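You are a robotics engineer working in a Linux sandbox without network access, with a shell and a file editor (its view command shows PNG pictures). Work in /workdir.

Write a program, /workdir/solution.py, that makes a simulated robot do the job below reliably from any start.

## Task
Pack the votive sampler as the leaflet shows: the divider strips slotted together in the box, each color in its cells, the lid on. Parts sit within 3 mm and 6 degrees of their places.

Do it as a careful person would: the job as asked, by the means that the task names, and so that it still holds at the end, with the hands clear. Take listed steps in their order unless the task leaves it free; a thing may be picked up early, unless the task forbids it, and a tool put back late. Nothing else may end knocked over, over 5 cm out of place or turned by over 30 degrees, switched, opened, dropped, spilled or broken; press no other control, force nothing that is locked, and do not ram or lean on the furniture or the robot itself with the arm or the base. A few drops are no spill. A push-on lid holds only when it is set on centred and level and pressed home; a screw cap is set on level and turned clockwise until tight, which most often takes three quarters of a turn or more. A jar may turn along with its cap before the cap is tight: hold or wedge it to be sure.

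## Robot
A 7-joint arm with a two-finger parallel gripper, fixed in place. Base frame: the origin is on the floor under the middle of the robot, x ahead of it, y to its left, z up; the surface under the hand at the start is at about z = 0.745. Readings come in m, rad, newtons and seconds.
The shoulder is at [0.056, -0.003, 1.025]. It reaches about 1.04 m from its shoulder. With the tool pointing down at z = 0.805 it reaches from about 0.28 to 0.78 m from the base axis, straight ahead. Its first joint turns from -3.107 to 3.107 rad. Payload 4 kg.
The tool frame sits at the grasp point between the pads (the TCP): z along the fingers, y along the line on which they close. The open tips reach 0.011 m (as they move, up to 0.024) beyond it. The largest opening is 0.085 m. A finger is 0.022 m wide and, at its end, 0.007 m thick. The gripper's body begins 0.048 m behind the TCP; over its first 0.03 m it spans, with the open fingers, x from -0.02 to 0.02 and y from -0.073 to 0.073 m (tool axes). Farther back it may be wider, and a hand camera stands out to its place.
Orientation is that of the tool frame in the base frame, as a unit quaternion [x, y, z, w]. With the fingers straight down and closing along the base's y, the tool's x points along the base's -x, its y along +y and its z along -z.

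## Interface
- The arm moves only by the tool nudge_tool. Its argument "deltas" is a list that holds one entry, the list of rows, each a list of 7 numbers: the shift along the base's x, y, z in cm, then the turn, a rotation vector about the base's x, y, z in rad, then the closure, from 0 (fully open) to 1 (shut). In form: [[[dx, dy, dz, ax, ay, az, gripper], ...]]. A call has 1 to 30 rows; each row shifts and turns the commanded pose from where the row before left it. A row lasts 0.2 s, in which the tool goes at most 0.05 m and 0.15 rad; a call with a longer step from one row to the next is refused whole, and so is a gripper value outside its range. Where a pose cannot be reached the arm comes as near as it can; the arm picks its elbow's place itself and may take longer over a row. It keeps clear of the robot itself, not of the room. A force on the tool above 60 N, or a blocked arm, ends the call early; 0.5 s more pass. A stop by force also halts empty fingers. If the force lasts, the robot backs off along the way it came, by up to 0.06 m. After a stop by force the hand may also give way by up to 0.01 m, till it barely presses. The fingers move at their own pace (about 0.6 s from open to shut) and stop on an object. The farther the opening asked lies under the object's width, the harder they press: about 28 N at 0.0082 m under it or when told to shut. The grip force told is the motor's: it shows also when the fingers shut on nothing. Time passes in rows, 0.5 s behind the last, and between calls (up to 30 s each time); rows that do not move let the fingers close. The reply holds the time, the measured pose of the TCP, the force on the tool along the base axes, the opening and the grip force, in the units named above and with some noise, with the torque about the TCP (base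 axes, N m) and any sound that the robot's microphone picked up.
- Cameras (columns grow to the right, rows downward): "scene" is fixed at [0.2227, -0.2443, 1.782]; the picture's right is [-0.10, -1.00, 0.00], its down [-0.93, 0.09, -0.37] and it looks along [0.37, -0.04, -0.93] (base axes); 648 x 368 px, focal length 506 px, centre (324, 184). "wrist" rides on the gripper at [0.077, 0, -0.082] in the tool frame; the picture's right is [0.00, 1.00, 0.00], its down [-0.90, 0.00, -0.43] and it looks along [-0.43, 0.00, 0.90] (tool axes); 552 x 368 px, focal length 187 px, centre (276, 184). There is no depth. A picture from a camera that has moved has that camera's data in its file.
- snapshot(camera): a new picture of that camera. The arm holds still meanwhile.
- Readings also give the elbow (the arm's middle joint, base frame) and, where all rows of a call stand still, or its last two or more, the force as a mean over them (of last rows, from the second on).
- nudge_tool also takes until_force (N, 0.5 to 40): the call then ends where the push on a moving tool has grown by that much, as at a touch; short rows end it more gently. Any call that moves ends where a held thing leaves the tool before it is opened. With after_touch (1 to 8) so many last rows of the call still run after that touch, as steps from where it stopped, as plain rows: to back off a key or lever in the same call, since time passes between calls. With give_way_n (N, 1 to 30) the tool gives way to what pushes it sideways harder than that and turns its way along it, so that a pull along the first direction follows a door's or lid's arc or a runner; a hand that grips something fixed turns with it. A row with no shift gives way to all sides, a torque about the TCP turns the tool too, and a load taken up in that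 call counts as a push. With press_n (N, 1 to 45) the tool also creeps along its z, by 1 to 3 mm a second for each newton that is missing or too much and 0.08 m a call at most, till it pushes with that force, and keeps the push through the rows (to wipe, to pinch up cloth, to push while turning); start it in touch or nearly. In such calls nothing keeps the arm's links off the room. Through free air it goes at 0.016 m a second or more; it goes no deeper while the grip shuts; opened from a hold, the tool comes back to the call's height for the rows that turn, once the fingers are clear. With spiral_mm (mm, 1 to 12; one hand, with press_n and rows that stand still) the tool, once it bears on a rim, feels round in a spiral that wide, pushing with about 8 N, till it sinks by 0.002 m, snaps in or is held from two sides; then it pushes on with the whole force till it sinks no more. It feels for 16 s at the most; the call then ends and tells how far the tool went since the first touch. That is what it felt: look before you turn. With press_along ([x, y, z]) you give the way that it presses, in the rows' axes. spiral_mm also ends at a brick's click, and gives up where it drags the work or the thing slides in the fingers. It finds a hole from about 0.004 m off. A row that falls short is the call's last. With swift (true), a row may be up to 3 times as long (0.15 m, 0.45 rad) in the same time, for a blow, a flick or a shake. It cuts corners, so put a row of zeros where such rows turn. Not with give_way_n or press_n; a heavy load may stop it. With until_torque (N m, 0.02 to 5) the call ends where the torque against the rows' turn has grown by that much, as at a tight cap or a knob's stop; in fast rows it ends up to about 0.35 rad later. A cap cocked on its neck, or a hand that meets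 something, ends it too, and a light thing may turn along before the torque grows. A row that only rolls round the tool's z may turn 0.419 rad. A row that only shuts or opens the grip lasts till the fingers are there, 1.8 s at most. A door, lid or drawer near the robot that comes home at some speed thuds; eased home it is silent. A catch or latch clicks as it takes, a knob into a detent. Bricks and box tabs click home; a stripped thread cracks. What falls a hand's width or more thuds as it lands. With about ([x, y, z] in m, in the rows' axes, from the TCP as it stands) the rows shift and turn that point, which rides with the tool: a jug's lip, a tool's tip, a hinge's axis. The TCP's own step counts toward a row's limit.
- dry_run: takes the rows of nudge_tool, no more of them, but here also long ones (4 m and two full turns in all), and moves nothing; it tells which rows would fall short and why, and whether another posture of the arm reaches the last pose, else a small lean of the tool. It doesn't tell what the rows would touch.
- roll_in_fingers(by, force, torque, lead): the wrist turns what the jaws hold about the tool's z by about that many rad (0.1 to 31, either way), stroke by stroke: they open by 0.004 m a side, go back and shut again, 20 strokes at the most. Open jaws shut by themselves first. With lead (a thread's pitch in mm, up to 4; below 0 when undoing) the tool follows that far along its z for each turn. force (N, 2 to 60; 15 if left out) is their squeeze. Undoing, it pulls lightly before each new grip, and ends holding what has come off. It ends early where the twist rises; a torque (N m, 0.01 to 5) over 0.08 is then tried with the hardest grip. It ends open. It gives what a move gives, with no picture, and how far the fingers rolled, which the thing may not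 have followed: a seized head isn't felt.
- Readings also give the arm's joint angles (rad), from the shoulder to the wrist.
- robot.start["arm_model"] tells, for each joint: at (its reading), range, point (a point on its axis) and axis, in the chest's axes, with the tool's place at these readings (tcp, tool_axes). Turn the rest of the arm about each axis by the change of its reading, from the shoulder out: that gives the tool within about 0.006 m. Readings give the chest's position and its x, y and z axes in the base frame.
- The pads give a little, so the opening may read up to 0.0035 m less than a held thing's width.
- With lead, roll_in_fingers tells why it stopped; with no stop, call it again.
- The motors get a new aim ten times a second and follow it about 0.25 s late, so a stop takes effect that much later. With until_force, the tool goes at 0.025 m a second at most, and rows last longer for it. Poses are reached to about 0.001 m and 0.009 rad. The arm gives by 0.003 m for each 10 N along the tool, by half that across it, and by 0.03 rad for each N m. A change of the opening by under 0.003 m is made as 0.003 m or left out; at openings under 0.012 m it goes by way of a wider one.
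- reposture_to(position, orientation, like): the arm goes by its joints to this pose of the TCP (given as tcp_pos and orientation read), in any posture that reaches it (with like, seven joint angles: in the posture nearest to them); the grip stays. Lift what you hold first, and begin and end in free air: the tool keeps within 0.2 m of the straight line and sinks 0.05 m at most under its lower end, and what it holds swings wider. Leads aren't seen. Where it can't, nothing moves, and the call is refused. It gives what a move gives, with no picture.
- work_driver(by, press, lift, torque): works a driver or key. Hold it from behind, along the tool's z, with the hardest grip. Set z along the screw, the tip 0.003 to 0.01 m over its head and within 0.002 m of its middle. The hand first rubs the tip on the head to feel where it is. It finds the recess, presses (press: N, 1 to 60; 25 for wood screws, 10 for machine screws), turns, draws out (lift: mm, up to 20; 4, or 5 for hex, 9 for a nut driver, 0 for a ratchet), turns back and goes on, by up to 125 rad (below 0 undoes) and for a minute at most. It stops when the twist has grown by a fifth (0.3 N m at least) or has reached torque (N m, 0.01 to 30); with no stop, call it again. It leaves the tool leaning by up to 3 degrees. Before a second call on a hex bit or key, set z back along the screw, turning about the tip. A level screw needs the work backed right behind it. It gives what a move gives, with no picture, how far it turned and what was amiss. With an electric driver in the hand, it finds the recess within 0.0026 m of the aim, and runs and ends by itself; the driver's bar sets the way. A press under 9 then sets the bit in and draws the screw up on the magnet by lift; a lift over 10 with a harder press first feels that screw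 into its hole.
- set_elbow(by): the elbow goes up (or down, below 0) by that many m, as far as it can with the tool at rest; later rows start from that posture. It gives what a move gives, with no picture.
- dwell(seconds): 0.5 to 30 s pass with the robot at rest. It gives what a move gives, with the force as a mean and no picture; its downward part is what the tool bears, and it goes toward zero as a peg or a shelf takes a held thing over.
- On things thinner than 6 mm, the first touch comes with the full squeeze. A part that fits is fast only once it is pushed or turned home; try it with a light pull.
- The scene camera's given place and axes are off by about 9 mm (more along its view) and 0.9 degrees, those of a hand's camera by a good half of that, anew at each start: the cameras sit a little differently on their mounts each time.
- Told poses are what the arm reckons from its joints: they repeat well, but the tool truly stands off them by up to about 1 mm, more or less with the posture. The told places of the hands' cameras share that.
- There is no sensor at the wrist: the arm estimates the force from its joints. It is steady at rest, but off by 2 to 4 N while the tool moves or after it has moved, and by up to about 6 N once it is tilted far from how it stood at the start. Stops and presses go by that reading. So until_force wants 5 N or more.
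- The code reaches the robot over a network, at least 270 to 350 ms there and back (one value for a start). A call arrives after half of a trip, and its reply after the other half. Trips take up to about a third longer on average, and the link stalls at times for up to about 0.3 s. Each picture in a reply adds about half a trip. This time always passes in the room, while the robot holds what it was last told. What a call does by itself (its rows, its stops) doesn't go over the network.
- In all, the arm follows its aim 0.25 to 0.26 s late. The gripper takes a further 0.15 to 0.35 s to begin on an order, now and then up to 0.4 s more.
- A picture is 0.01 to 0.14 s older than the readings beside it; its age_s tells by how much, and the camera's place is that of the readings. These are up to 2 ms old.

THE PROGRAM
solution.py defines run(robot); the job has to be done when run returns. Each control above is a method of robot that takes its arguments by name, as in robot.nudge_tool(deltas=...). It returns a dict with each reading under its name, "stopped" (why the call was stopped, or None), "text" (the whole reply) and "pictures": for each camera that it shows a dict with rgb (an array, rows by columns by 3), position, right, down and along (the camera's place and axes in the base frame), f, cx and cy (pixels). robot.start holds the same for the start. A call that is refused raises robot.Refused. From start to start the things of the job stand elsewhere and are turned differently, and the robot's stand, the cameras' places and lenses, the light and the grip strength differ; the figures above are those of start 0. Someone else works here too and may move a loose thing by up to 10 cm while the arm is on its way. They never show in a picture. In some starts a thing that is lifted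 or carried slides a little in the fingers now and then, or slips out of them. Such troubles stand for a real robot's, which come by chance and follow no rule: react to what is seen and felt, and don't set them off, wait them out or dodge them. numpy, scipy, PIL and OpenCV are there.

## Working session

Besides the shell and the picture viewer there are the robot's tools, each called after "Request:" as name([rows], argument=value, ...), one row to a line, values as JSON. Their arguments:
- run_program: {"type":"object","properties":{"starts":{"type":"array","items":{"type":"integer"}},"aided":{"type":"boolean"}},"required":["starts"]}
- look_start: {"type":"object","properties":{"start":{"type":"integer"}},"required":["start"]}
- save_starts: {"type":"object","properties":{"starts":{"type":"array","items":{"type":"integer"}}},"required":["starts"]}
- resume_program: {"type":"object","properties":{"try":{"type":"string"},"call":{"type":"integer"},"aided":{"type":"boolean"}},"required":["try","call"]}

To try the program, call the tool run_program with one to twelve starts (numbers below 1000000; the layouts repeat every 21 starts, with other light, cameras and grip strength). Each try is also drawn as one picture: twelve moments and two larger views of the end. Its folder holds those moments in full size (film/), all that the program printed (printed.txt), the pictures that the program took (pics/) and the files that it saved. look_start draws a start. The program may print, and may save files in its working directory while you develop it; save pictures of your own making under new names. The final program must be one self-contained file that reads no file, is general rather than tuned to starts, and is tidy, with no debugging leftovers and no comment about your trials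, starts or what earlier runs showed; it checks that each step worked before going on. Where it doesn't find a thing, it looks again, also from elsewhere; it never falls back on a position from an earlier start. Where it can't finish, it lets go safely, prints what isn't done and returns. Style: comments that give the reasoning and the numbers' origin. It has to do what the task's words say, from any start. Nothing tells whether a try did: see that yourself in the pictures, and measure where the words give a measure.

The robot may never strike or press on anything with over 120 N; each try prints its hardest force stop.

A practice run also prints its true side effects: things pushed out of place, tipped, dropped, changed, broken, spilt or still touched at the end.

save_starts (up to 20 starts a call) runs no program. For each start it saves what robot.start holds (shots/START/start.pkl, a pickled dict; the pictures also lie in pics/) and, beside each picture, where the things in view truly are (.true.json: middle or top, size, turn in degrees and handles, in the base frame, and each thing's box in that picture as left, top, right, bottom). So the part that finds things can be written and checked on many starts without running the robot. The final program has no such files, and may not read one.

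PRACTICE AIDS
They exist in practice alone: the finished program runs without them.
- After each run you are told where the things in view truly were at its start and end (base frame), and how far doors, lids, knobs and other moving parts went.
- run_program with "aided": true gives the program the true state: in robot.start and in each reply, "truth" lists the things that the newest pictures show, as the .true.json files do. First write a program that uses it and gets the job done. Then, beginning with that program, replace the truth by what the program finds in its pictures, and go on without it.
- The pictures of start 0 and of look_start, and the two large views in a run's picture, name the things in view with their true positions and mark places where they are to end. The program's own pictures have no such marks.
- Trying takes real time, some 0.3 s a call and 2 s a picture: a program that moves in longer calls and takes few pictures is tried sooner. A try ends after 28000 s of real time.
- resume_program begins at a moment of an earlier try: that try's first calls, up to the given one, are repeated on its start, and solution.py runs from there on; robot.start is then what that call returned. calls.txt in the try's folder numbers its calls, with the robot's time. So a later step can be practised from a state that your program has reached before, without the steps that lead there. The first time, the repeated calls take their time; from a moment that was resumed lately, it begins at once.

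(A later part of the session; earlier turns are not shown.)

```bash
cd /workdir && cat src/c_view.py src/d_box.py src/e_strip.py
```

```text
# ---------------------------------------------------------------- pictures

# The colours in the room, as log(red / green) and log(blue / green) after white
# balance. These ratios hardly change with the shading.
COLOURS = {"pink": (0.33, 0.06), "purple": (0.17, 0.42), "green": (-0.23, -0.31),
           "mat": (-0.33, 0.0), "lid": (-0.46, -0.26), "ribbon": (0.2, -0.64),
           "brown": (0.2, -0.35), "cream": (0.06, -0.13), "white": (0.0, 0.0), "label": (0.62, -0.07)}


class Camera:
    """What is learned about the wrist camera in this start."""

    def __init__(self):
        self.mount = np.eye(4)      # its true seat, seen from its told one
        self.gains = np.ones(3)     # undo its colour cast


class View:
    """A wrist picture with the pose that it was taken from."""

    def __init__(self, picture, tcp, gap, camera):
        self.raw = np.asarray(picture["rgb"], np.float32)
        axes = np.column_stack([picture["right"], picture["down"], picture["along"]])
        self.told = pose(picture["position"], Rotation.from_matrix(axes).as_matrix())
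        self.f = picture["f"]
        self.centre = np.array([picture["cx"], picture["cy"]]) - 0.5    # pixel middles lie at whole numbers
        self.tcp, self.gap, self.camera = tcp, gap, camera
        self.cache = {}

    @property
    def pose(self):
        return self.told @ self.camera.mount

    @property
    def eye(self):
        return self.pose[:3, 3]

    def project(self, points, mount=None):
        T = self.pose if mount is None else self.told @ mount
        local = (np.asarray(points, float) - T[:3, 3]) @ T[:3, :3]
        return local[..., :2] / np.maximum(local[..., 2:], 5 * MM) * self.f + self.centre

    def on_level(self, uv, z):
        """Where the rays through these pixels meet the height z."""
        uv = (np.asarray(uv, float) - self.centre) / self.f
        rays = np.concatenate([uv, np.ones_like(uv[..., :1])], -1) @ self.pose[:3, :3].T
        return self.eye + rays * (z - self.eye[2]) / np.minimum(rays[..., 2:], -0.05)

    def kept(self, name, make):
        if name not in self.cache:
            self.cache[name] = make()
        return self.cache[name]

    @property
    def rgb(self):
        """White-balanced, with the grain smoothed."""
        return self.kept("rgb", lambda: cv2.GaussianBlur(self.raw * self.camera.gains.astype(np.float32), (0, 0), 0.6))

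    @property
    def clear(self):
        """1 where the gripper does not cover the picture."""
        def make():
            covered = np.zeros(self.raw.shape[:2], np.uint8)
            palm = (20 * MM, np.array([(y, z) for y in (-45 * MM, 45 * MM) for z in (-48 * MM, -78 * MM)]))
            for width, outline in gripper_parts(self.gap) + [palm]:
                corners = [(x, y, z) for x in (-width, width) for y, z in outline]
                uv = self.project(apply(self.tcp, corners))
                cv2.fillConvexPoly(covered, cv2.convexHull(uv.round().astype(np.int32)), 1)
            covered[[0, -1], :] = covered[:, [0, -1]] = 1
            return np.float32(1 - cv2.dilate(covered, np.ones((7, 7), np.uint8)))
        return self.kept("clear", make)

    def sees(self, uv):
        return sample(self.clear, uv) > 0.99

    def mask(self, *names):
        """1 where the nearest of the known colours is one of these."""
        def labels():
            logs = np.log(self.rgb + 4)
            chroma = logs[..., None, ::2] - logs[..., None, 1:2]
            return ((chroma - np.float32(list(COLOURS.values()))) ** 2).sum(-1).argmin(-1)
        wanted = np.isin(list(COLOURS), names)
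        return self.kept(names, lambda: np.float32(wanted[self.kept("labels", labels)] * self.clear))

    def from_above(self, image, grid, z):
        """An image resampled on a grid of base x, y at the height z."""
        return sample(image, self.project(np.dstack([grid, np.full(grid.shape[:2], z)])))


def sample(image, uv):
    """Bilinear samples of an image; zero outside it."""
    rows = np.float32(uv if uv.ndim == 3 else uv.reshape(1, -1, 2)).clip(-9, 9999)
    values = cv2.remap(image, rows, None, cv2.INTER_LINEAR) if uv.size else np.zeros(0)
    return values.reshape(uv.shape[:-1] + image.shape[2:])


def floor_grid(middle, half, step):
    """Base x, y on a square grid."""
    n = int(half / step)
    return middle[:2] + step * np.stack(np.mgrid[-n:n + 1, -n:n + 1], -1)


def balance(camera, views):
    """The grey table is the commonest bright thing in an overview: make it neutral."""
    pixels = np.concatenate([view.raw[view.clear > 0] for view in views])
    light = pixels.sum(1)
    low, high = np.percentile(light, [60, 90])
    grey = np.median(pixels[(light >= low) & (light <= high)], axis=0)
    camera.gains = 150 / grey
    for view in views:
        view.cache.clear()


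# ----------------------------------------------------------- fitting models

LEVEL = (20 * MM, 20 * MM, 0, 0, 0, 0.2)                # the freedom of a thing that stands flat (m, rad)
LOOSE = (20 * MM, 20 * MM, 10 * MM, 0.1, 0.1, 0.2)      # and of one that may lean


def straight_edge(view, T, start, end, outward, count):
    """Points along a model's edge, and its normals in the picture."""
    points = np.linspace(start, end, count)
    uv = view.project(apply(T, points))
    normal = unit(view.project(apply(T, points + 0.01 * (end - start))) - uv)[:, ::-1] * [1, -1]
    side = np.sum((view.project(apply(T, points + MM * outward)) - uv) * normal, 1)
    return points, normal * np.where(side < 0, -1, 1)[:, None]


def silhouette(view, T, corners):
    """Points about 3 px apart on the outline of a convex model, and its normals in the picture."""
    uv = view.project(apply(T, corners))
    a = cv2.convexHull(np.float32(uv), returnPoints=False)[:, 0]
    b = np.roll(a, -1)
    length = np.linalg.norm(uv[b] - uv[a], axis=1)
    counts = np.clip(np.round(length / 3), 1, 60).astype(int)
    share = np.concatenate([(np.arange(n) + 0.5) / n for n in counts])[:, None]
    a, b = np.repeat(a, counts), np.repeat(b, counts)
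    return corners[a] + share * (corners[b] - corners[a]), unit(uv[b] - uv[a])[:, ::-1] * [1, -1]


class Marks:
    """The edges found in one view near a model's points: where, within `reach`
    pixels along the normals, the colours of `mask` end. No edge is expected
    beside the colours named in `hidden`."""

    def __init__(self, view, T, points, normal, mask, reach, hidden=()):
        uv = view.project(apply(T, points))
        steps = np.arange(-reach - 2, reach + 2.01, 0.25)
        line = uv[:, None] + steps[:, None] * normal[:, None]
        along = normal[:, None, ::-1] * [1, -1]
        rgb, inside = (sum(sample(image, line + k * along) for k in (-0.7, 0, 0.7)) / 3 for image in (view.rgb, mask))
        steps = steps[8:-8]
        ends = np.clip(inside[:, :-16] - inside[:, 16:], 0, 1)
        contrast = np.linalg.norm(rgb[:, 5:-11] - rgb[:, 11:-5], axis=2) * (ends > 0.3)
        best = (contrast * ends / (1 + (steps / reach) ** 2)).argmax(1)
        # The centroid of the contrast's peak places the edge to a fraction of a pixel.
        peak = contrast * (np.abs(np.arange(len(steps)) - best[:, None]) <= 5)
        weight = np.clip(peak - 0.7 * peak.max(1, keepdims=True), 0, None)
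        found = uv + (weight @ steps / (weight.sum(1) + 1e-9))[:, None] * normal
        in_sight = view.sees(uv - 2 * normal) & view.sees(uv + 2 * normal)
        if hidden:
            in_sight &= sample(view.mask(*hidden), uv + 4 * normal) < 0.5
        good = in_sight & view.sees(found + 2 * normal) & (peak.max(1) > 5) & (np.abs(steps[best]) < reach)
        self.view, self.expected = view, in_sight.sum()
        self.points, self.found, self.normal = points[good], found[good], normal[good]

    def errors(self, T, mount=None):
        return np.sum((self.view.project(apply(T, self.points), mount) - self.found) * self.normal, 1)


def solve(errors, v, give, scale):
    """Robust Gauss-Newton from `v`. `give` is how far from zero each unknown may
    plausibly lie (0 holds it), `scale` the error at which trust halves."""
    free = np.flatnonzero(give)
    prior = (0.5 / np.asarray(give)[free]) ** 2
    v = np.array(v, float)
    for _ in range(5):
        e = errors(v)
        J = np.column_stack([(errors(v + 1e-6 * step) - e) / 1e-6 for step in np.eye(len(v))[free]])
        w = 1 / (1 + (e / scale) ** 2)
        v[free] -= np.linalg.solve(J.T @ (w[:, None] * J) + np.diag(prior), J.T @ (w * e) + prior * v[free])
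    return v


def fit(views, T, find_marks, give, reaches, axes=np.eye(3)):
    """Move the pose T, by shifts and turns about `axes`, onto the edges in the views.

    Returns it with the share of the edges in sight that then fit."""
    frame = pose(T[:3, 3], axes)
    local = inv(frame) @ T

    def errors(v):
        # Blur widens a thing on all sides alike: that is the seventh unknown, in pixels.
        moved = frame @ twist(v) @ local
        return np.concatenate([m.errors(moved) for m in marks]) + v[6]

    v = np.zeros(7)
    for reach in reaches:
        marks = [m for view in views for m in find_marks(view, T, reach)]
        if sum(len(m.points) for m in marks) < 8:
            return T, 0.0
        v = solve(errors, v, [*give, 0.1], 0.25 * reach)
        T = frame @ twist(v) @ local
    return T, np.sum(np.abs(errors(v)) < 1.2) / sum(m.expected for m in marks)


# --------------------------------------------------------------------- box

SIDES = [(turn("z", 90 * k)[:, 0], turn("z", 90 * k)[:, 1]) for k in range(4)]    # (outward, along)


def spot_box(view, near, within, least):
    """A rough pose of the box within a distance of a point: a pale square frame ringed by dark mat.
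    In plain view it scores 0.65 or more, and other things under 0.4; None if under `least`."""
    step = 2 * MM
    grid = floor_grid(near, within + 0.12, step)
    pale = view.from_above(view.mask("cream", "white") - view.mask("mat"), grid, RIM_Z)
    offsets = floor_grid(np.zeros(2), 0.12, step)
    best = (least, None)
    for yaw in range(-45, 45, 3):
        beyond = np.abs(offsets @ turn("z", yaw)[:2, :2]).max(-1) - BOX_OUT
        rim, ring = (beyond > -5 * MM) & (beyond < 0), (beyond > 0) & (beyond < 7 * MM)
        score = cv2.filter2D(pale, -1, rim / rim.sum() - ring / ring.sum(), borderType=cv2.BORDER_CONSTANT) / 2
        score[np.linalg.norm(grid - near[:2], axis=2) > within] = 0
        at = np.unravel_index(score.argmax(), score.shape)
        if score[at] > best[0]:
            best = (score[at], pose([*grid[at], RIM_Z], turn("z", yaw)))
    return best[1]


def rim_marks(view, box, reach):
    """The outline of the box's rim against the mat, which has far less red."""
    eye = apply(inv(box), view.eye)
    for out, along in SIDES:
        slope = (BOX_TOP - eye @ out) / eye[2]
        if slope > 0.02:            # else the wall is seen from outside
            # Seen steeply, the chamfer's foot makes the outline, else the flat's edge.
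            steep = slope * RIM_BEVEL < BOX_OUT - BOX_TOP
            edge = BOX_OUT * out - RIM_BEVEL * UP if steep else BOX_TOP * out
            points, normal = straight_edge(view, box, edge - 68 * MM * along, edge + 68 * MM * along, out, 35)
            yield Marks(view, box, points, normal, view.rgb[..., 0] / 80, reach, ("white", *LEAFLET[0]) * (reach < 8))


def box_marks(view, box, reach):
    """The rim's outline, and its inner edge against the shade in the box, which shows from any side."""
    yield from rim_marks(view, box, reach)
    for out, along in SIDES:
        edge = straight_edge(view, box, BOX_IN * out - 68 * MM * along, BOX_IN * out + 68 * MM * along, -out, 35)
        yield Marks(view, box, *edge, view.rgb[..., 0] / 60, reach, LEAFLET[0])


def calibrate(views, box):
    """Fit the box's pose and the camera's seat to views from several sides; None if they do not fit."""
    camera = views[0].camera

    def unpack(v):
        return box @ twist(v), camera.mount @ twist(v[7:])

    def errors(v):
        moved, mount = unpack(v)
        return np.concatenate([m.errors(moved, mount) for m in marks]) + v[6]

    for reach in (16, 10, 5, 3, 2, 2):
        marks = [m for view in views for m in (rim_marks if reach > 5 else box_marks)(view, box, reach)]
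        if sum(len(m.points) for m in marks) < 50 * len(views):
            return None
        v = solve(errors, np.zeros(13), [0.02, 0.02, 0.01, 0, 0, 0.1, 0.2] + [0.005] * 3 + [0.01] * 3, 0.15 * reach)
        share = np.mean(np.abs(errors(v)) < 0.7)
        box, camera.mount = unpack(v)
    for view in views:
        view.cache.clear()
    return box if share > 0.7 else None


# ------------------------------------------------------------------ strips

# A strip's frame lies in the middle of its upper edge, with x along it.
STRIP = np.array([(x, y, z) for x in (-STRIP_HALF, STRIP_HALF)
                  for y in (-STRIP_THICK / 2, STRIP_THICK / 2) for z in (0, -STRIP_HIGH)])
# The corners are bevelled. The hand's camera, over the +x end, sees the full length
# there, and at the other end the shorter upper edge.
STRIP_ENDS = {1: 72.7 * MM, -1: 71 * MM}


def strip_marks(view, strip, reach):
    """A strip's outline against the mat."""
    yield Marks(view, strip, *silhouette(view, strip, STRIP), 1 - view.mask("mat"), reach)


def divider_marks(colour, view, strip, reach):
    """The far side of a strip's upper edge, against the floor of the box, which is less red or less bright."""
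    away = -np.sign(apply(inv(strip), view.eye)[1]) * np.array([0, 1, 0])
    ends = [STRIP_THICK / 2 * away + [x, 0, 0] for x in (-60 * MM, 60 * MM)]
    mask = view.mask("brown") if colour == "brown" else view.rgb[..., 2] / 60
    yield Marks(view, strip, *straight_edge(view, strip, *ends, away, 40), mask, reach)


def strip_colour(view, strip):
    line = view.project(apply(strip, np.linspace([-60 * MM, 0, 0], [60 * MM, 0, 0], 40)))
    red, _, blue = np.median(sample(view.rgb, line[view.sees(line)]), axis=0)
    return "brown" if red > 1.2 * blue else "white"


def find_strips(view, box):
    """The strips that stand on the mat, as (colour, pose).

    A strip's upper edge is a line of its length with mat beyond both of its
    ends and along the side that faces away from the camera."""
    step, z = 2 * MM, box[2, 3] + BOARD + STRIP_HIGH
    grid = floor_grid(box[:2, 3], 0.36, step)
    mat, other = (view.from_above(image, grid, z) for image in (view.mask("mat"), view.clear - view.mask("mat")))
    offsets = floor_grid(np.zeros(2), STRIP_HALF + 12 * MM, step)
    best, yaws = np.zeros_like(mat), np.zeros_like(mat)

    def mean(image, along, across):
        local = offsets @ axes
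        region = (local[..., 0] > along[0]) & (local[..., 0] < along[1]) & (np.abs(local[..., 1] - across) < 1.6 * MM)
        return cv2.filter2D(image, -1, np.float32(region / region.sum()), borderType=cv2.BORDER_CONSTANT)

    length, beyond = np.array([-1, 1]) * STRIP_HALF, STRIP_HALF + np.array([4, 11]) * MM
    for yaw in bearing(box[:3, 0]) + np.arange(-90, 90, 3):
        axes = turn("z", yaw)[:2, :2]
        far_side = np.where((grid - view.eye[:2]) @ axes[:, 1] > 0, mean(mat, length, 6 * MM), mean(mat, length, -6 * MM))
        score = mean(other, length, 0) * far_side * mean(mat, beyond, 0) * mean(mat, -beyond[::-1], 0)
        yaws[score > best] = yaw
        best = np.maximum(best, score)
    best[np.abs((grid - box[:2, 3]) @ box[:2, :2]).max(-1) < BOX_OUT + 15 * MM] = 0
    found = []
    while best.max() > 0.45:
        at = np.unravel_index(best.argmax(), best.shape)
        rough = pose([*grid[at], z], turn("z", yaws[at]))
        strip, share = fit([view], rough, strip_marks, LEVEL, (4, 2, 2))
        if share > 0.55:
            found.append((strip_colour(view, strip), strip))
        local = np.abs((grid - grid[at]) @ rough[:2, :2])
        best[(local[..., 0] < STRIP_HALF) & (local[..., 1] < 20 * MM)] = 0
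    return found


def strip_end(view, strip, side, reach):
    """How far along its x the strip's end on `side` (+1 or -1) lies off the
    model's, seen from within the strip's plane; None if there is no such end."""
    step = 0.25 * MM
    along = STRIP_ENDS[side] + np.arange(-reach - 3 * MM, reach + 3 * MM, step)
    across = np.arange(-22, 23) * step
    points = np.stack(np.meshgrid(side * along, across, [0.0], indexing="ij"), -1)[:, :, 0]
    image = cv2.blur(sample(view.rgb, view.project(apply(strip, points))), (5, 5))
    # The colour must change on the strip's line, and a ridge must end there; an edge
    # of the background runs across the flanks as well. The fingers' play is 1.5 mm.
    line, flanks = image[:, 16:29], (image[:, 3:16], image[:, 29:42])
    ridge = np.minimum(*(np.linalg.norm(line - flank, axis=2) for flank in flanks))
    change = np.linalg.norm(line[16:] - line[:-16], axis=2)
    score = np.minimum(change, ridge[:-16] - ridge[16:])
    row, column = np.unravel_index(score.argmax(), score.shape)
    if score[row, column] < 12:
        return None
    slope = np.linalg.norm(line[10:-6, column] - line[6:-10, column], axis=1) * (np.abs(np.arange(len(score)) - row) <= 7)
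    weight = np.clip(slope - 0.7 * slope.max(), 0, None)
    return side * (weight @ along[8:-8] / weight.sum() - STRIP_ENDS[side])
```

```bash
cd /workdir && cat src/f_votive.py src/g_lid.py src/h_site.py
```

```text
# ----------------------------------------------------------------- votives

# A votive's frame lies in the middle of its wax, with z toward the wick. Its foot has a 2 mm bevel.
HALF_HIGH = VOTIVE_HIGH / 2
RING = np.array([turn("z", angle)[:, 0] for angle in range(0, 360, 10)])
VOTIVE = np.vstack([radius * RING + z * UP for radius, z in
                    ((R_FOOT - 2 * MM, -HALF_HIGH), (R_FOOT, 2 * MM - HALF_HIGH), (R_TOP, HALF_HIGH))])
R_MIDDLE = (R_FOOT + R_TOP) / 2


class Votive:
    def __init__(self, colour, T, in_cell=False):
        self.colour, self.pose, self.in_cell = colour, T, in_cell

    @property
    def middle(self):
        return self.pose[:3, 3]

    @property
    def lying(self):
        return bool(45 < lean(self.pose[:3, 2]) < 135)

    def marks(self, view, T, reach):
        """Its outline; in a cell, the neighbours may hide all but the top."""
        points, normal = silhouette(view, T, VOTIVE)
        shows = points @ T[2, :3] > (HALF_HIGH - 4 * MM if self.in_cell else -1)
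        yield Marks(view, T, points[shows], normal[shows], view.mask(self.colour), reach)

    def outline(self, view):
        """Its picture, as a mask."""
        image = np.zeros(view.raw.shape[:2], np.uint8)
        corners = view.project(apply(self.pose, VOTIVE)).clip(-999, 1999)
        return cv2.fillConvexPoly(image, cv2.convexHull(corners.round().astype(np.int32)), 1)

    def in_sight(self, view):
        """The share of it that is neither behind the gripper nor outside the picture."""
        return view.sees(view.project(apply(self.pose, VOTIVE))).mean()

    def is_gone(self, view):
        """Whether the view shows its place without it."""
        inside = self.outline(view) * view.clear
        return self.in_sight(view) > 0.7 and (inside * view.mask(self.colour)).sum() < 0.25 * inside.sum()

    def distance_field(self):
        wax = cylinder(self.pose, R_TOP, -HALF_HIGH, HALF_HIGH)
        wick = cylinder(self.pose, MM, 0, HALF_HIGH + WICK)
        return lambda points: np.minimum(wax(points), wick(points))

    def wick_contrast(self, view):
        """How strongly a speck stands out of the wax on the end that faces the camera."""
        end = np.sign(apply(inv(self.pose), view.eye)[2]) * UP
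        near = np.array([(HALF_HIGH + h) * end + r * RING for h in np.arange(0, WICK, MM) for r in np.arange(0, 3 * MM, MM / 2)])
        wax = np.float32(cv2.medianBlur(np.uint8(view.rgb.clip(0, 255)), 7))
        specks = np.linalg.norm(view.rgb - wax, axis=2) / (np.linalg.norm(wax, axis=2) + 100)
        return sample(specks, view.project(apply(self.pose, near))).max()


def fit_votive(views, colour, middle, rests):
    """The votive that explains the views best, and how well. `middle` is a point on the
    first view's ray to it; `rests` lists how it may rest there: (height, lying, in a cell)."""
    view, closely = views[0], len(views) > 1
    size = view.f * R_MIDDLE / np.linalg.norm(middle - view.eye)        # its radius in pixels
    reaches = (0.6 * size, 0.3 * size + 1, 3, 2)
    best, options = (None, -1.0), []
    for z, lying, in_cell in rests:
        start = view.on_level(view.project(middle), z + (R_MIDDLE if lying else HALF_HIGH))
        # Lying, it leans by its taper.
        for angles in [(yaw, 88.6) for yaw in range(0, 360, 45)] if lying else [(0, 0), (0, 180)][:1 + closely]:
            votive = Votive(colour, pose(start, turn("ZY", angles)), in_cell)
            votive.pose, share = fit(views, votive.pose, votive.marks, (*LEVEL[:5], 0.5 * lying), reaches)
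            # Two views also tell whether it is propped up on something; slight leans are only noise.
            if closely:
                tip = 0 if in_cell else 0.2
                propped, better = fit(views, votive.pose, votive.marks, (*LOOSE[:3], tip, tip, 0.5 * lying), reaches)
                if better > share + 0.1:
                    votive.pose, share = propped, better - 0.05
            # Standing is the likelier, where both would fit.
            options.append((votive, share - 0.05 * votive.lying))
        best = max(options, key=lambda option: option[1])
        if best[1] > 0.88:
            break
    if not closely or best[0] is None:
        return best
    # Which end is which? A wick's contrast is 0.085 or more; that of the camera's grain stays under 0.04.
    wick = max(best[0].wick_contrast(view) for view in views[best[0].lying:]) - 0.06
    alike = [(votive, share) for votive, share in options if abs(votive.pose[:3, 2] @ best[0].pose[:3, 2]) > 0.9]
    return max(alike, key=lambda option: option[1] + 4 * wick * (apply(inv(option[0].pose), views[-1].eye)[2] > 0))


def find_votives(view, rests_at, known=()):
    """The votives in a view besides the known ones: blobs of their colours and width."""
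    found = []
    for colour in LEAFLET[0]:
        mask = cv2.medianBlur(np.uint8(view.mask(colour)), 3)
        for votive in known:
            mask[cv2.dilate(votive.outline(view), np.ones((5, 5), np.uint8)) * (votive.colour == colour) > 0] = 0
        for _ in range(8):
            depth = cv2.distanceTransform(mask, cv2.DIST_L2, 5)
            if depth.max() < 4:
                break
            # The middle of the ridge that runs through the deepest pixel.
            _, ridges = cv2.connectedComponents(np.uint8(depth > 0.8 * depth.max()))
            uv = np.argwhere(ridges == ridges.flat[depth.argmax()]).mean(0)[::-1]
            middle = view.on_level(uv, RIM_Z + BOARD + HALF_HIGH)
            radius = depth.max() / view.f * apply(inv(view.pose), middle)[2]
            cv2.circle(mask, uv.round().astype(int), int(1.3 * depth.max()) + 1, 0, -1)
            if radius > 0.5 * R_MIDDLE and np.linalg.norm(middle - view.eye) < 0.55:
                votive, share = fit_votive([view], colour, middle, rests_at(middle))
                if share > 0.5 and all(np.linalg.norm(votive.middle - v.middle) > 1.5 * R_FOOT for v in (*known, *found)):
                    found.append(votive)
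                    mask[cv2.dilate(votive.outline(view), np.ones((3, 3), np.uint8)) > 0] = 0
    return found


# --------------------------------------------------------------------- lid

# The lid's frame lies in the middle of its top, under the knob.
LID = np.array([(x, y, z) for x in (-LID_HALF, LID_HALF) for y in (-LID_HALF, LID_HALF) for z in (0, -LID_HIGH)])


def lid_marks(view, lid, reach):
    """The lid's outline, and the edges of its window and of its ribbon cross, which looks brown in the shade."""
    yield Marks(view, lid, *silhouette(view, lid, LID), view.mask("lid", "ribbon"), reach)
    for out, along in SIDES:
        for side in (along, -along):
            edge = straight_edge(view, lid, RIBBON_HALF * side + 25 * MM * out, RIBBON_HALF * side + 76 * MM * out, side, 12)
            yield Marks(view, lid, *edge, view.mask("ribbon", "brown"), reach)
            edge = straight_edge(view, lid, WINDOW_HALF * out + 12 * MM * side, WINDOW_HALF * out + 62 * MM * side, -out, 12)
            yield Marks(view, lid, *edge, view.mask("lid"), min(reach, 6))


def find_lid(view, site):
    """The lid's pose, from its ribbon cross; None if the view does not show it."""
    step = 3 * MM
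    grid = floor_grid(view.eye, 0.39, step)
    offsets = floor_grid(np.zeros(2), 0.09, step)
    # It stands on the mat or the table, unless it has been dropped on the box.
    for z in site.board_z + LID_HIGH + np.array([0, 25, 50]) * MM:
        ribbon = view.from_above(view.mask("ribbon"), grid, z)
        best = (0.0, None)
        for yaw in range(-45, 45, 5):
            local = np.sort(np.abs(offsets @ turn("z", yaw)[:2, :2]), -1)
            arms = (local[..., 1] > 20 * MM) & (local[..., 1] < LID_HALF)
            cross, beside = arms & (local[..., 0] < RIBBON_HALF), arms & (local[..., 0] > 2 * RIBBON_HALF)
            score = cv2.filter2D(ribbon, -1, cross / cross.sum() - beside / beside.sum(), borderType=cv2.BORDER_CONSTANT)
            at = np.unravel_index(score.argmax(), score.shape)
            if score[at] > best[0]:
                best = (score[at], pose([*grid[at], z], turn("z", yaw)))
        if best[0] > 0.25 and site.holds(best[1][:3, 3]):
            lid, share = fit([view], best[1], lid_marks, LOOSE, (14, 10, 6, 3, 2, 2))
            if share > 0.65:
                return lid
    return None

# ------------------------------------------------------------ the workplace

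def cuboid(T, half):
    """The distance field of a cuboid, negative inside."""
    to_local = inv(T)

    def distance(points):
        q = np.abs(apply(to_local, points)) - half
        return np.linalg.norm(np.maximum(q, 0), axis=-1) + np.minimum(q.max(-1), 0)
    return distance


def cylinder(T, radius, low, high):
    """The distance field of a cylinder on the z axis of T."""
    to_local = inv(T)

    def distance(points):
        local = apply(to_local, points)
        q = np.stack([np.hypot(local[..., 0], local[..., 1]) - radius,
                      np.maximum(low - local[..., 2], local[..., 2] - high)], -1)
        return np.linalg.norm(np.maximum(q, 0), axis=-1) + np.minimum(q.max(-1), 0)
    return distance


class Site:
    """What stays put: the table, the packing board with its mat, and the leaflet,
    cartons and walls behind and beside it."""

    def __init__(self, views, box):
        self.board_z, self.table_z = box[2, 3] + BOARD, box[2, 3] + TABLE
        # The board is the rectangle round the mat, seen in whichever views show it.
        grid = floor_grid(box[:2, 3], 0.55, 2 * MM)
        mat = np.uint8(sum(view.from_above(view.mask("mat"), grid, self.board_z) for view in views) > 0.9)
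        mat = cv2.morphologyEx(mat, cv2.MORPH_OPEN, np.ones((7, 7), np.uint8))
        _, parts, stats, _ = cv2.connectedComponentsWithStats(cv2.dilate(mat, np.ones((9, 9), np.uint8)))
        local = (grid[(parts == 1 + stats[1:, 4].argmax()) & (mat > 0)] - box[:2, 3]) @ box[:2, :2]
        low, high = np.percentile(local, [0.2, 99.8], axis=0)
        self.half = (high - low) / 2
        self.frame = box @ pose([*(low + high) / 2, BOARD])
        back = self.half[0]
        # The leaflet, 0.42 m wide, stands 13 mm behind the board and leans back by 30 degrees.
        leaflet = self.frame @ pose([back + 13 * MM, 0, TABLE - BOARD], turn("y", 30))
        self.fixed = [
            cuboid(self.frame @ pose([0, 0, -0.5 + TABLE - BOARD]), [2, 2, 0.5]),
            cuboid(self.frame @ pose([0, 0, -0.1]), [*self.half, 0.1]),
            cuboid(leaflet @ pose([0.1, 0, 0]), [0.1, 0.22, 0.32]),
            # The cartons begin 0.11 m behind the board, the wall 0.15 m to its right.
            cuboid(self.frame @ pose([back + 0.61, 0, 0]), [0.5, 2, 2]),
            cuboid(self.frame @ pose([0, -self.half[1] - 0.65, 0]), [2, 0.5, 2])]

    def inset(self, point):
        """How far inside the board's outline a point lies."""
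        return (self.half - np.abs(apply(inv(self.frame), point)[:2])).min()

    def ground(self, point):
        return self.board_z if self.inset(point) > 0 else self.table_z

    def holds(self, point):
        """Whether a thing may lie there: in front of the leaflet, the cartons and the wall."""
        return self.inset(point) > -0.3 and min(distance(point) for distance in self.fixed[2:]) > 10 * MM
```

```bash
cd /workdir && cat src/i_scene.py src/j_plan.py
```

```text
class Scene:
    """Where everything is believed to be."""

    def __init__(self, views, box):
        self.site, self.box = Site(views, box), box
        self.strips = []            # (colour, pose) of those outside the box
        self.rack = []              # distance fields of the blocks in which they stood
        self.votives = []           # those not packed yet
        self.packed = {}            # by cell, which is (row from the back, column from the left)
        self.lid = None

    def in_box(self, point, margin=0.0):
        return np.abs(apply(inv(self.box), point)[:2]).max() < BOX_OUT + margin

    def cell_pose(self, cell):
        return self.box @ pose([(1 - cell[0]) * PITCH, (1 - cell[1]) * PITCH, FLOOR + HALF_HIGH])

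    def rests_at(self, point):
        """How a votive may rest near a point: (height, lying, in a cell)."""
        rim, rests = self.box[2, 3], []
        if self.in_box(point, 10 * MM):
            top = rim + FLOOR + STRIP_HIGH
            rests += [(rim + FLOOR, False, True), (top, False, False), (top, True, False)]
        if self.site.holds(point) and not self.in_box(point):
            rests += [(self.site.ground(point), lying, False) for lying in (False, True)]
        return rests

    def notice(self, view):
        """Bring the loose votives up to date with a view."""
        self.votives = [votive for votive in self.votives if not votive.is_gone(view)]
        for new in find_votives(view, self.rests_at, list(self.packed.values())):
            others = [old for old in self.votives if np.linalg.norm(old.middle - new.middle) > 30 * MM]
            well_seen = new.in_sight(view) > 0.9 and np.linalg.norm(new.middle - view.eye) < 0.38
            if well_seen or len(others) == len(self.votives):
                self.votives = others + [new]

    def obstacles(self, without=None):
        fields = self.site.fixed + self.rack + [cuboid(self.box @ pose([0, 0, BOARD / 2]), [LID_HALF, LID_HALF, -BOARD / 2])]
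        fields += [votive.distance_field() for votive in (*self.votives, *self.packed.values()) if votive is not without]
        fields += [cuboid(T @ pose([0, 0, -STRIP_HIGH / 2]), [STRIP_HALF, STRIP_THICK / 2, STRIP_HIGH / 2])
                   for _, T in self.strips if T is not without]
        if self.lid is not None and self.lid is not without:
            fields += [cuboid(self.lid @ pose([0, 0, -LID_HIGH / 2]), [LID_HALF, LID_HALF, LID_HIGH / 2]),
                       cylinder(self.lid, KNOB_R, 0, KNOB_HIGH)]
        return fields

    def free_spots(self, without):
        """Places on the mat where a votive can be put down, the handiest first."""
        obstacles = self.obstacles(without)[2:]
        spots = floor_grid(self.box[:2, 3], 0.36, 0.03).reshape(-1, 2)
        spots = np.column_stack([spots, np.full(len(spots), self.site.board_z)])
        room = np.min([distance(spots + 5 * MM * UP) for distance in obstacles], axis=0)
        # The arm is at its freest about 0.52 m from the shoulder.
        cost = (np.abs(np.linalg.norm((spots - SHOULDER)[:, :2], axis=1) - 0.52) - np.minimum(room, 0.08)
                + 0.3 * np.linalg.norm(spots - without.middle, axis=1))
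        return [spots[k] for k in np.argsort(cost) if room[k] > 42 * MM and self.site.inset(spots[k]) > 40 * MM][:25]


def clearance(T, shape, obstacles):
    """The least distance between a shape of balls at the pose T and the obstacles."""
    points = apply(T, shape[:, :3])
    return min((distance(points) - shape[:, 3]).min() for distance in obstacles)


def awkwardness(T):
    """Degrees by which the hand is turned from straight down with the camera outward."""
    heading, tilt, roll = hand_angles(T)
    return 0.15 * abs(heading - bearing(T[:3, 3] - SHOULDER)) + abs(tilt) + 3 * abs(roll)


# ------------------------------------------------------- planning the grips

# A grip on a votive is (tilt of the hand from its axis, depth of the lowest fingertip
# corner under its top). A packed votive stands 17 mm over the rim, where the fingers must
# stay: the shallow grip lets it down the last 3 mm between the opening pads.
INTO_CELL = [(tilt, 19 * MM) for tilt in (0, 7, -7, 14, 21, 28)]
TO_STAND = [(tilt, 30 * MM) for tilt in (0, 15, -15, 30, 40)] + [(tilt, 33 * MM) for tilt in (60, -35, 65, -30, -42, 52)]
TO_LAY = [(side * tilt, 33 * MM) for tilt in (90, 105, 75, 120, 130) for side in (1, -1)]
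OUT_OF_CELL = [(tilt, 14 * MM) for tilt in (0, 7, -7)]
HOLD_GAP, RELEASE_GAP, REACH_GAPS = 2 * R_TOP, 49 * MM, (60 * MM, 52 * MM)
KNOB_GAP = 45 * MM
LID_SEAT = (FLOOR + LID_HIGH) * UP      # the lid comes to rest on a ledge, level with the box's floor
HOVER = 35 * MM * UP


def grip_pose(tilt, depth):
    """The tool's pose for such a grip, in the votive's frame. From the side,
    the tips go well past its axis, lest a short slide take it out of the pads."""
    R = hand(0, tilt)
    past = 6 * MM if abs(tilt) < 30 else 11 * MM
    on_axis = HALF_HIGH - depth - past * R[2, 2] + 11 * MM * abs(R[2, 0])
    return pose(on_axis * UP + (past - tip_reach(HOLD_GAP)) * R[:, 2], R)


def spun(T, angles=range(0, 360, 15)):
    """A votive's pose turned about its own axis, counting from where its y lies level."""
    axis = T[:3, 2]
    across = unit(np.cross(UP, axis)) if lean(axis) % 175 > 5 else unit(np.cross(axis, [1, 0, 0]))
    level = pose(T[:3, 3], np.column_stack([np.cross(across, axis), across, axis]))
    return [level @ pose(R=turn("z", angle)) for angle in angles]


def tool_fits(T, gaps, obstacles, margin):
    """Whether the hand can come down to this pose, with the fingers at these openings."""
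    _, tilt, roll = hand_angles(T)
    return (-43 < tilt < 67 and abs(roll) < 20 and reachable(T) and reachable(shifted(T, HOVER), 5 * MM)
            and all(clearance(T, hand_shape(gap), obstacles) > margin for gap in gaps))


class Transfer:
    """A way to take a thing to a goal: the grasp, the opening for it, and the thing's pose in the hand."""

    def __init__(self, grasp, gap, held, goal):
        self.grasp, self.gap, self.held, self.goal = grasp, gap, held, goal


def plan_transfer(T, grips, goals, obstacles, wanted=lambda goal: True):
    """The first grip with which the hand fits both at the votive's pose T and at one of the goals."""
    inside = 1.2 * MM           # the cells leave the fingers 3 mm at best
    for grip in (grip_pose(*g) for g in grips):
        grasps = sorted((frame @ grip for frame in spun(T)), key=awkwardness)
        found = next(((grasp, gap) for gap, margin in zip(REACH_GAPS, (4 * MM, inside)) for grasp in grasps
                      if tool_fits(grasp, (gap, HOLD_GAP), obstacles, margin)), None)
        if found:
            for choices in goals:
                for goal in sorted(choices, key=lambda goal: awkwardness(goal @ grip)):
                    if tool_fits(goal @ grip, (HOLD_GAP, RELEASE_GAP), obstacles, inside) and wanted(goal):
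                        return Transfer(*found, inv(grip), goal)
    return None


def plan_into_cell(scene, votive, cell):
    """Straight into the cell, with the fingers on a diagonal: that is where the neighbours leave room."""
    goal = shifted(scene.cell_pose(cell), 3.2 * MM * UP)
    choices = [goal @ pose(R=turn("z", corner + off)) for corner in (45, -45, 135, -135) for off in (0, 6, -6)]
    grips = OUT_OF_CELL if votive.in_cell else INTO_CELL
    return plan_transfer(votive.pose, grips, [choices], scene.obstacles(votive))


def plan_aside(scene, votive):
    """Onto a free spot: standing if the hand can turn it that far, else lying so that it then can."""
    obstacles, spots = scene.obstacles(votive), scene.free_spots(votive)
    standing = [spun(pose(spot + HALF_HIGH * UP)) for spot in spots]
    lying = [[T for yaw in range(0, 360, 30) for T in spun(pose(spot + R_MIDDLE * UP, turn("ZY", [yaw, 90])), (0, 180))]
             for spot in spots]
    return (plan_transfer(votive.pose, OUT_OF_CELL if votive.in_cell else TO_STAND, standing, obstacles)
            or plan_transfer(votive.pose, TO_LAY, lying, obstacles,
                             lambda goal: all(plan_transfer(pose(goal[:3, 3], turn("z", off) @ goal[:3, :3]),
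                                                            TO_STAND[5:], standing[:4], obstacles) for off in (-10, 10))))


def plan_lid(scene):
    """The least awkward way to take the lid by its knob and set it on the box, by any quarter turn."""
    lid, obstacles = scene.lid, scene.obstacles(scene.lid)
    seats = [scene.box @ pose(LID_SEAT, turn("z", 90 * quarter)) for quarter in range(4)]
    options = []
    for tilt in range(0, 50, 5):
        # The tool's axis meets the knob's 7 mm under its top, and the fingertips' lowest corner stays 2 mm over the lid.
        R = hand(0, tilt)
        past = (KNOB_HIGH - 9 * MM - 11 * MM * R[2, 0]) / -R[2, 2]
        grip = pose((KNOB_HIGH - 7 * MM) * UP + (past - tip_reach(2 * KNOB_R)) * R[:, 2], R)
        for held in (inv(pose(R=turn("z", spin)) @ grip) for spin in range(0, 360, 15)):
            grasp = lid @ inv(held)
            if tool_fits(grasp, [KNOB_GAP], obstacles, 2 * MM) and reachable(shifted(grasp, 2 * HOVER), 5 * MM):
                options += [Transfer(grasp, KNOB_GAP, held, seat) for seat in seats
                            if tool_fits(seat @ inv(held), [KNOB_GAP], obstacles, 2 * MM)]
    return min(options, key=lambda t: awkwardness(t.grasp) + awkwardness(t.goal @ inv(t.held)), default=None)


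def plan_strip(strip, obstacles):
    """A grasp near the middle of a standing strip, as deep as there is room for, and the opening for it."""
    # At a tilt of 3 degrees the camera is right over the strip's end, where sliding down does not shift it.
    for (depth, gap), tilt, x in product(((22, 18), (22, 13), (17, 13), (12, 13)), (3, 6, 10, 15, 22), (0, -8, 8)):
        grasp = strip @ pose([x * MM, 0, 0], hand(0, tilt)) @ pose([0, 0, depth * MM - tip_reach(0)])
        # The fingers, 22 mm wide, have to go into the 47 mm between the other two strips.
        if x + depth * np.sin(np.radians(tilt)) < 10 and tool_fits(grasp, [gap * MM], obstacles, 2 * MM):
            return grasp, gap * MM
    return None
```

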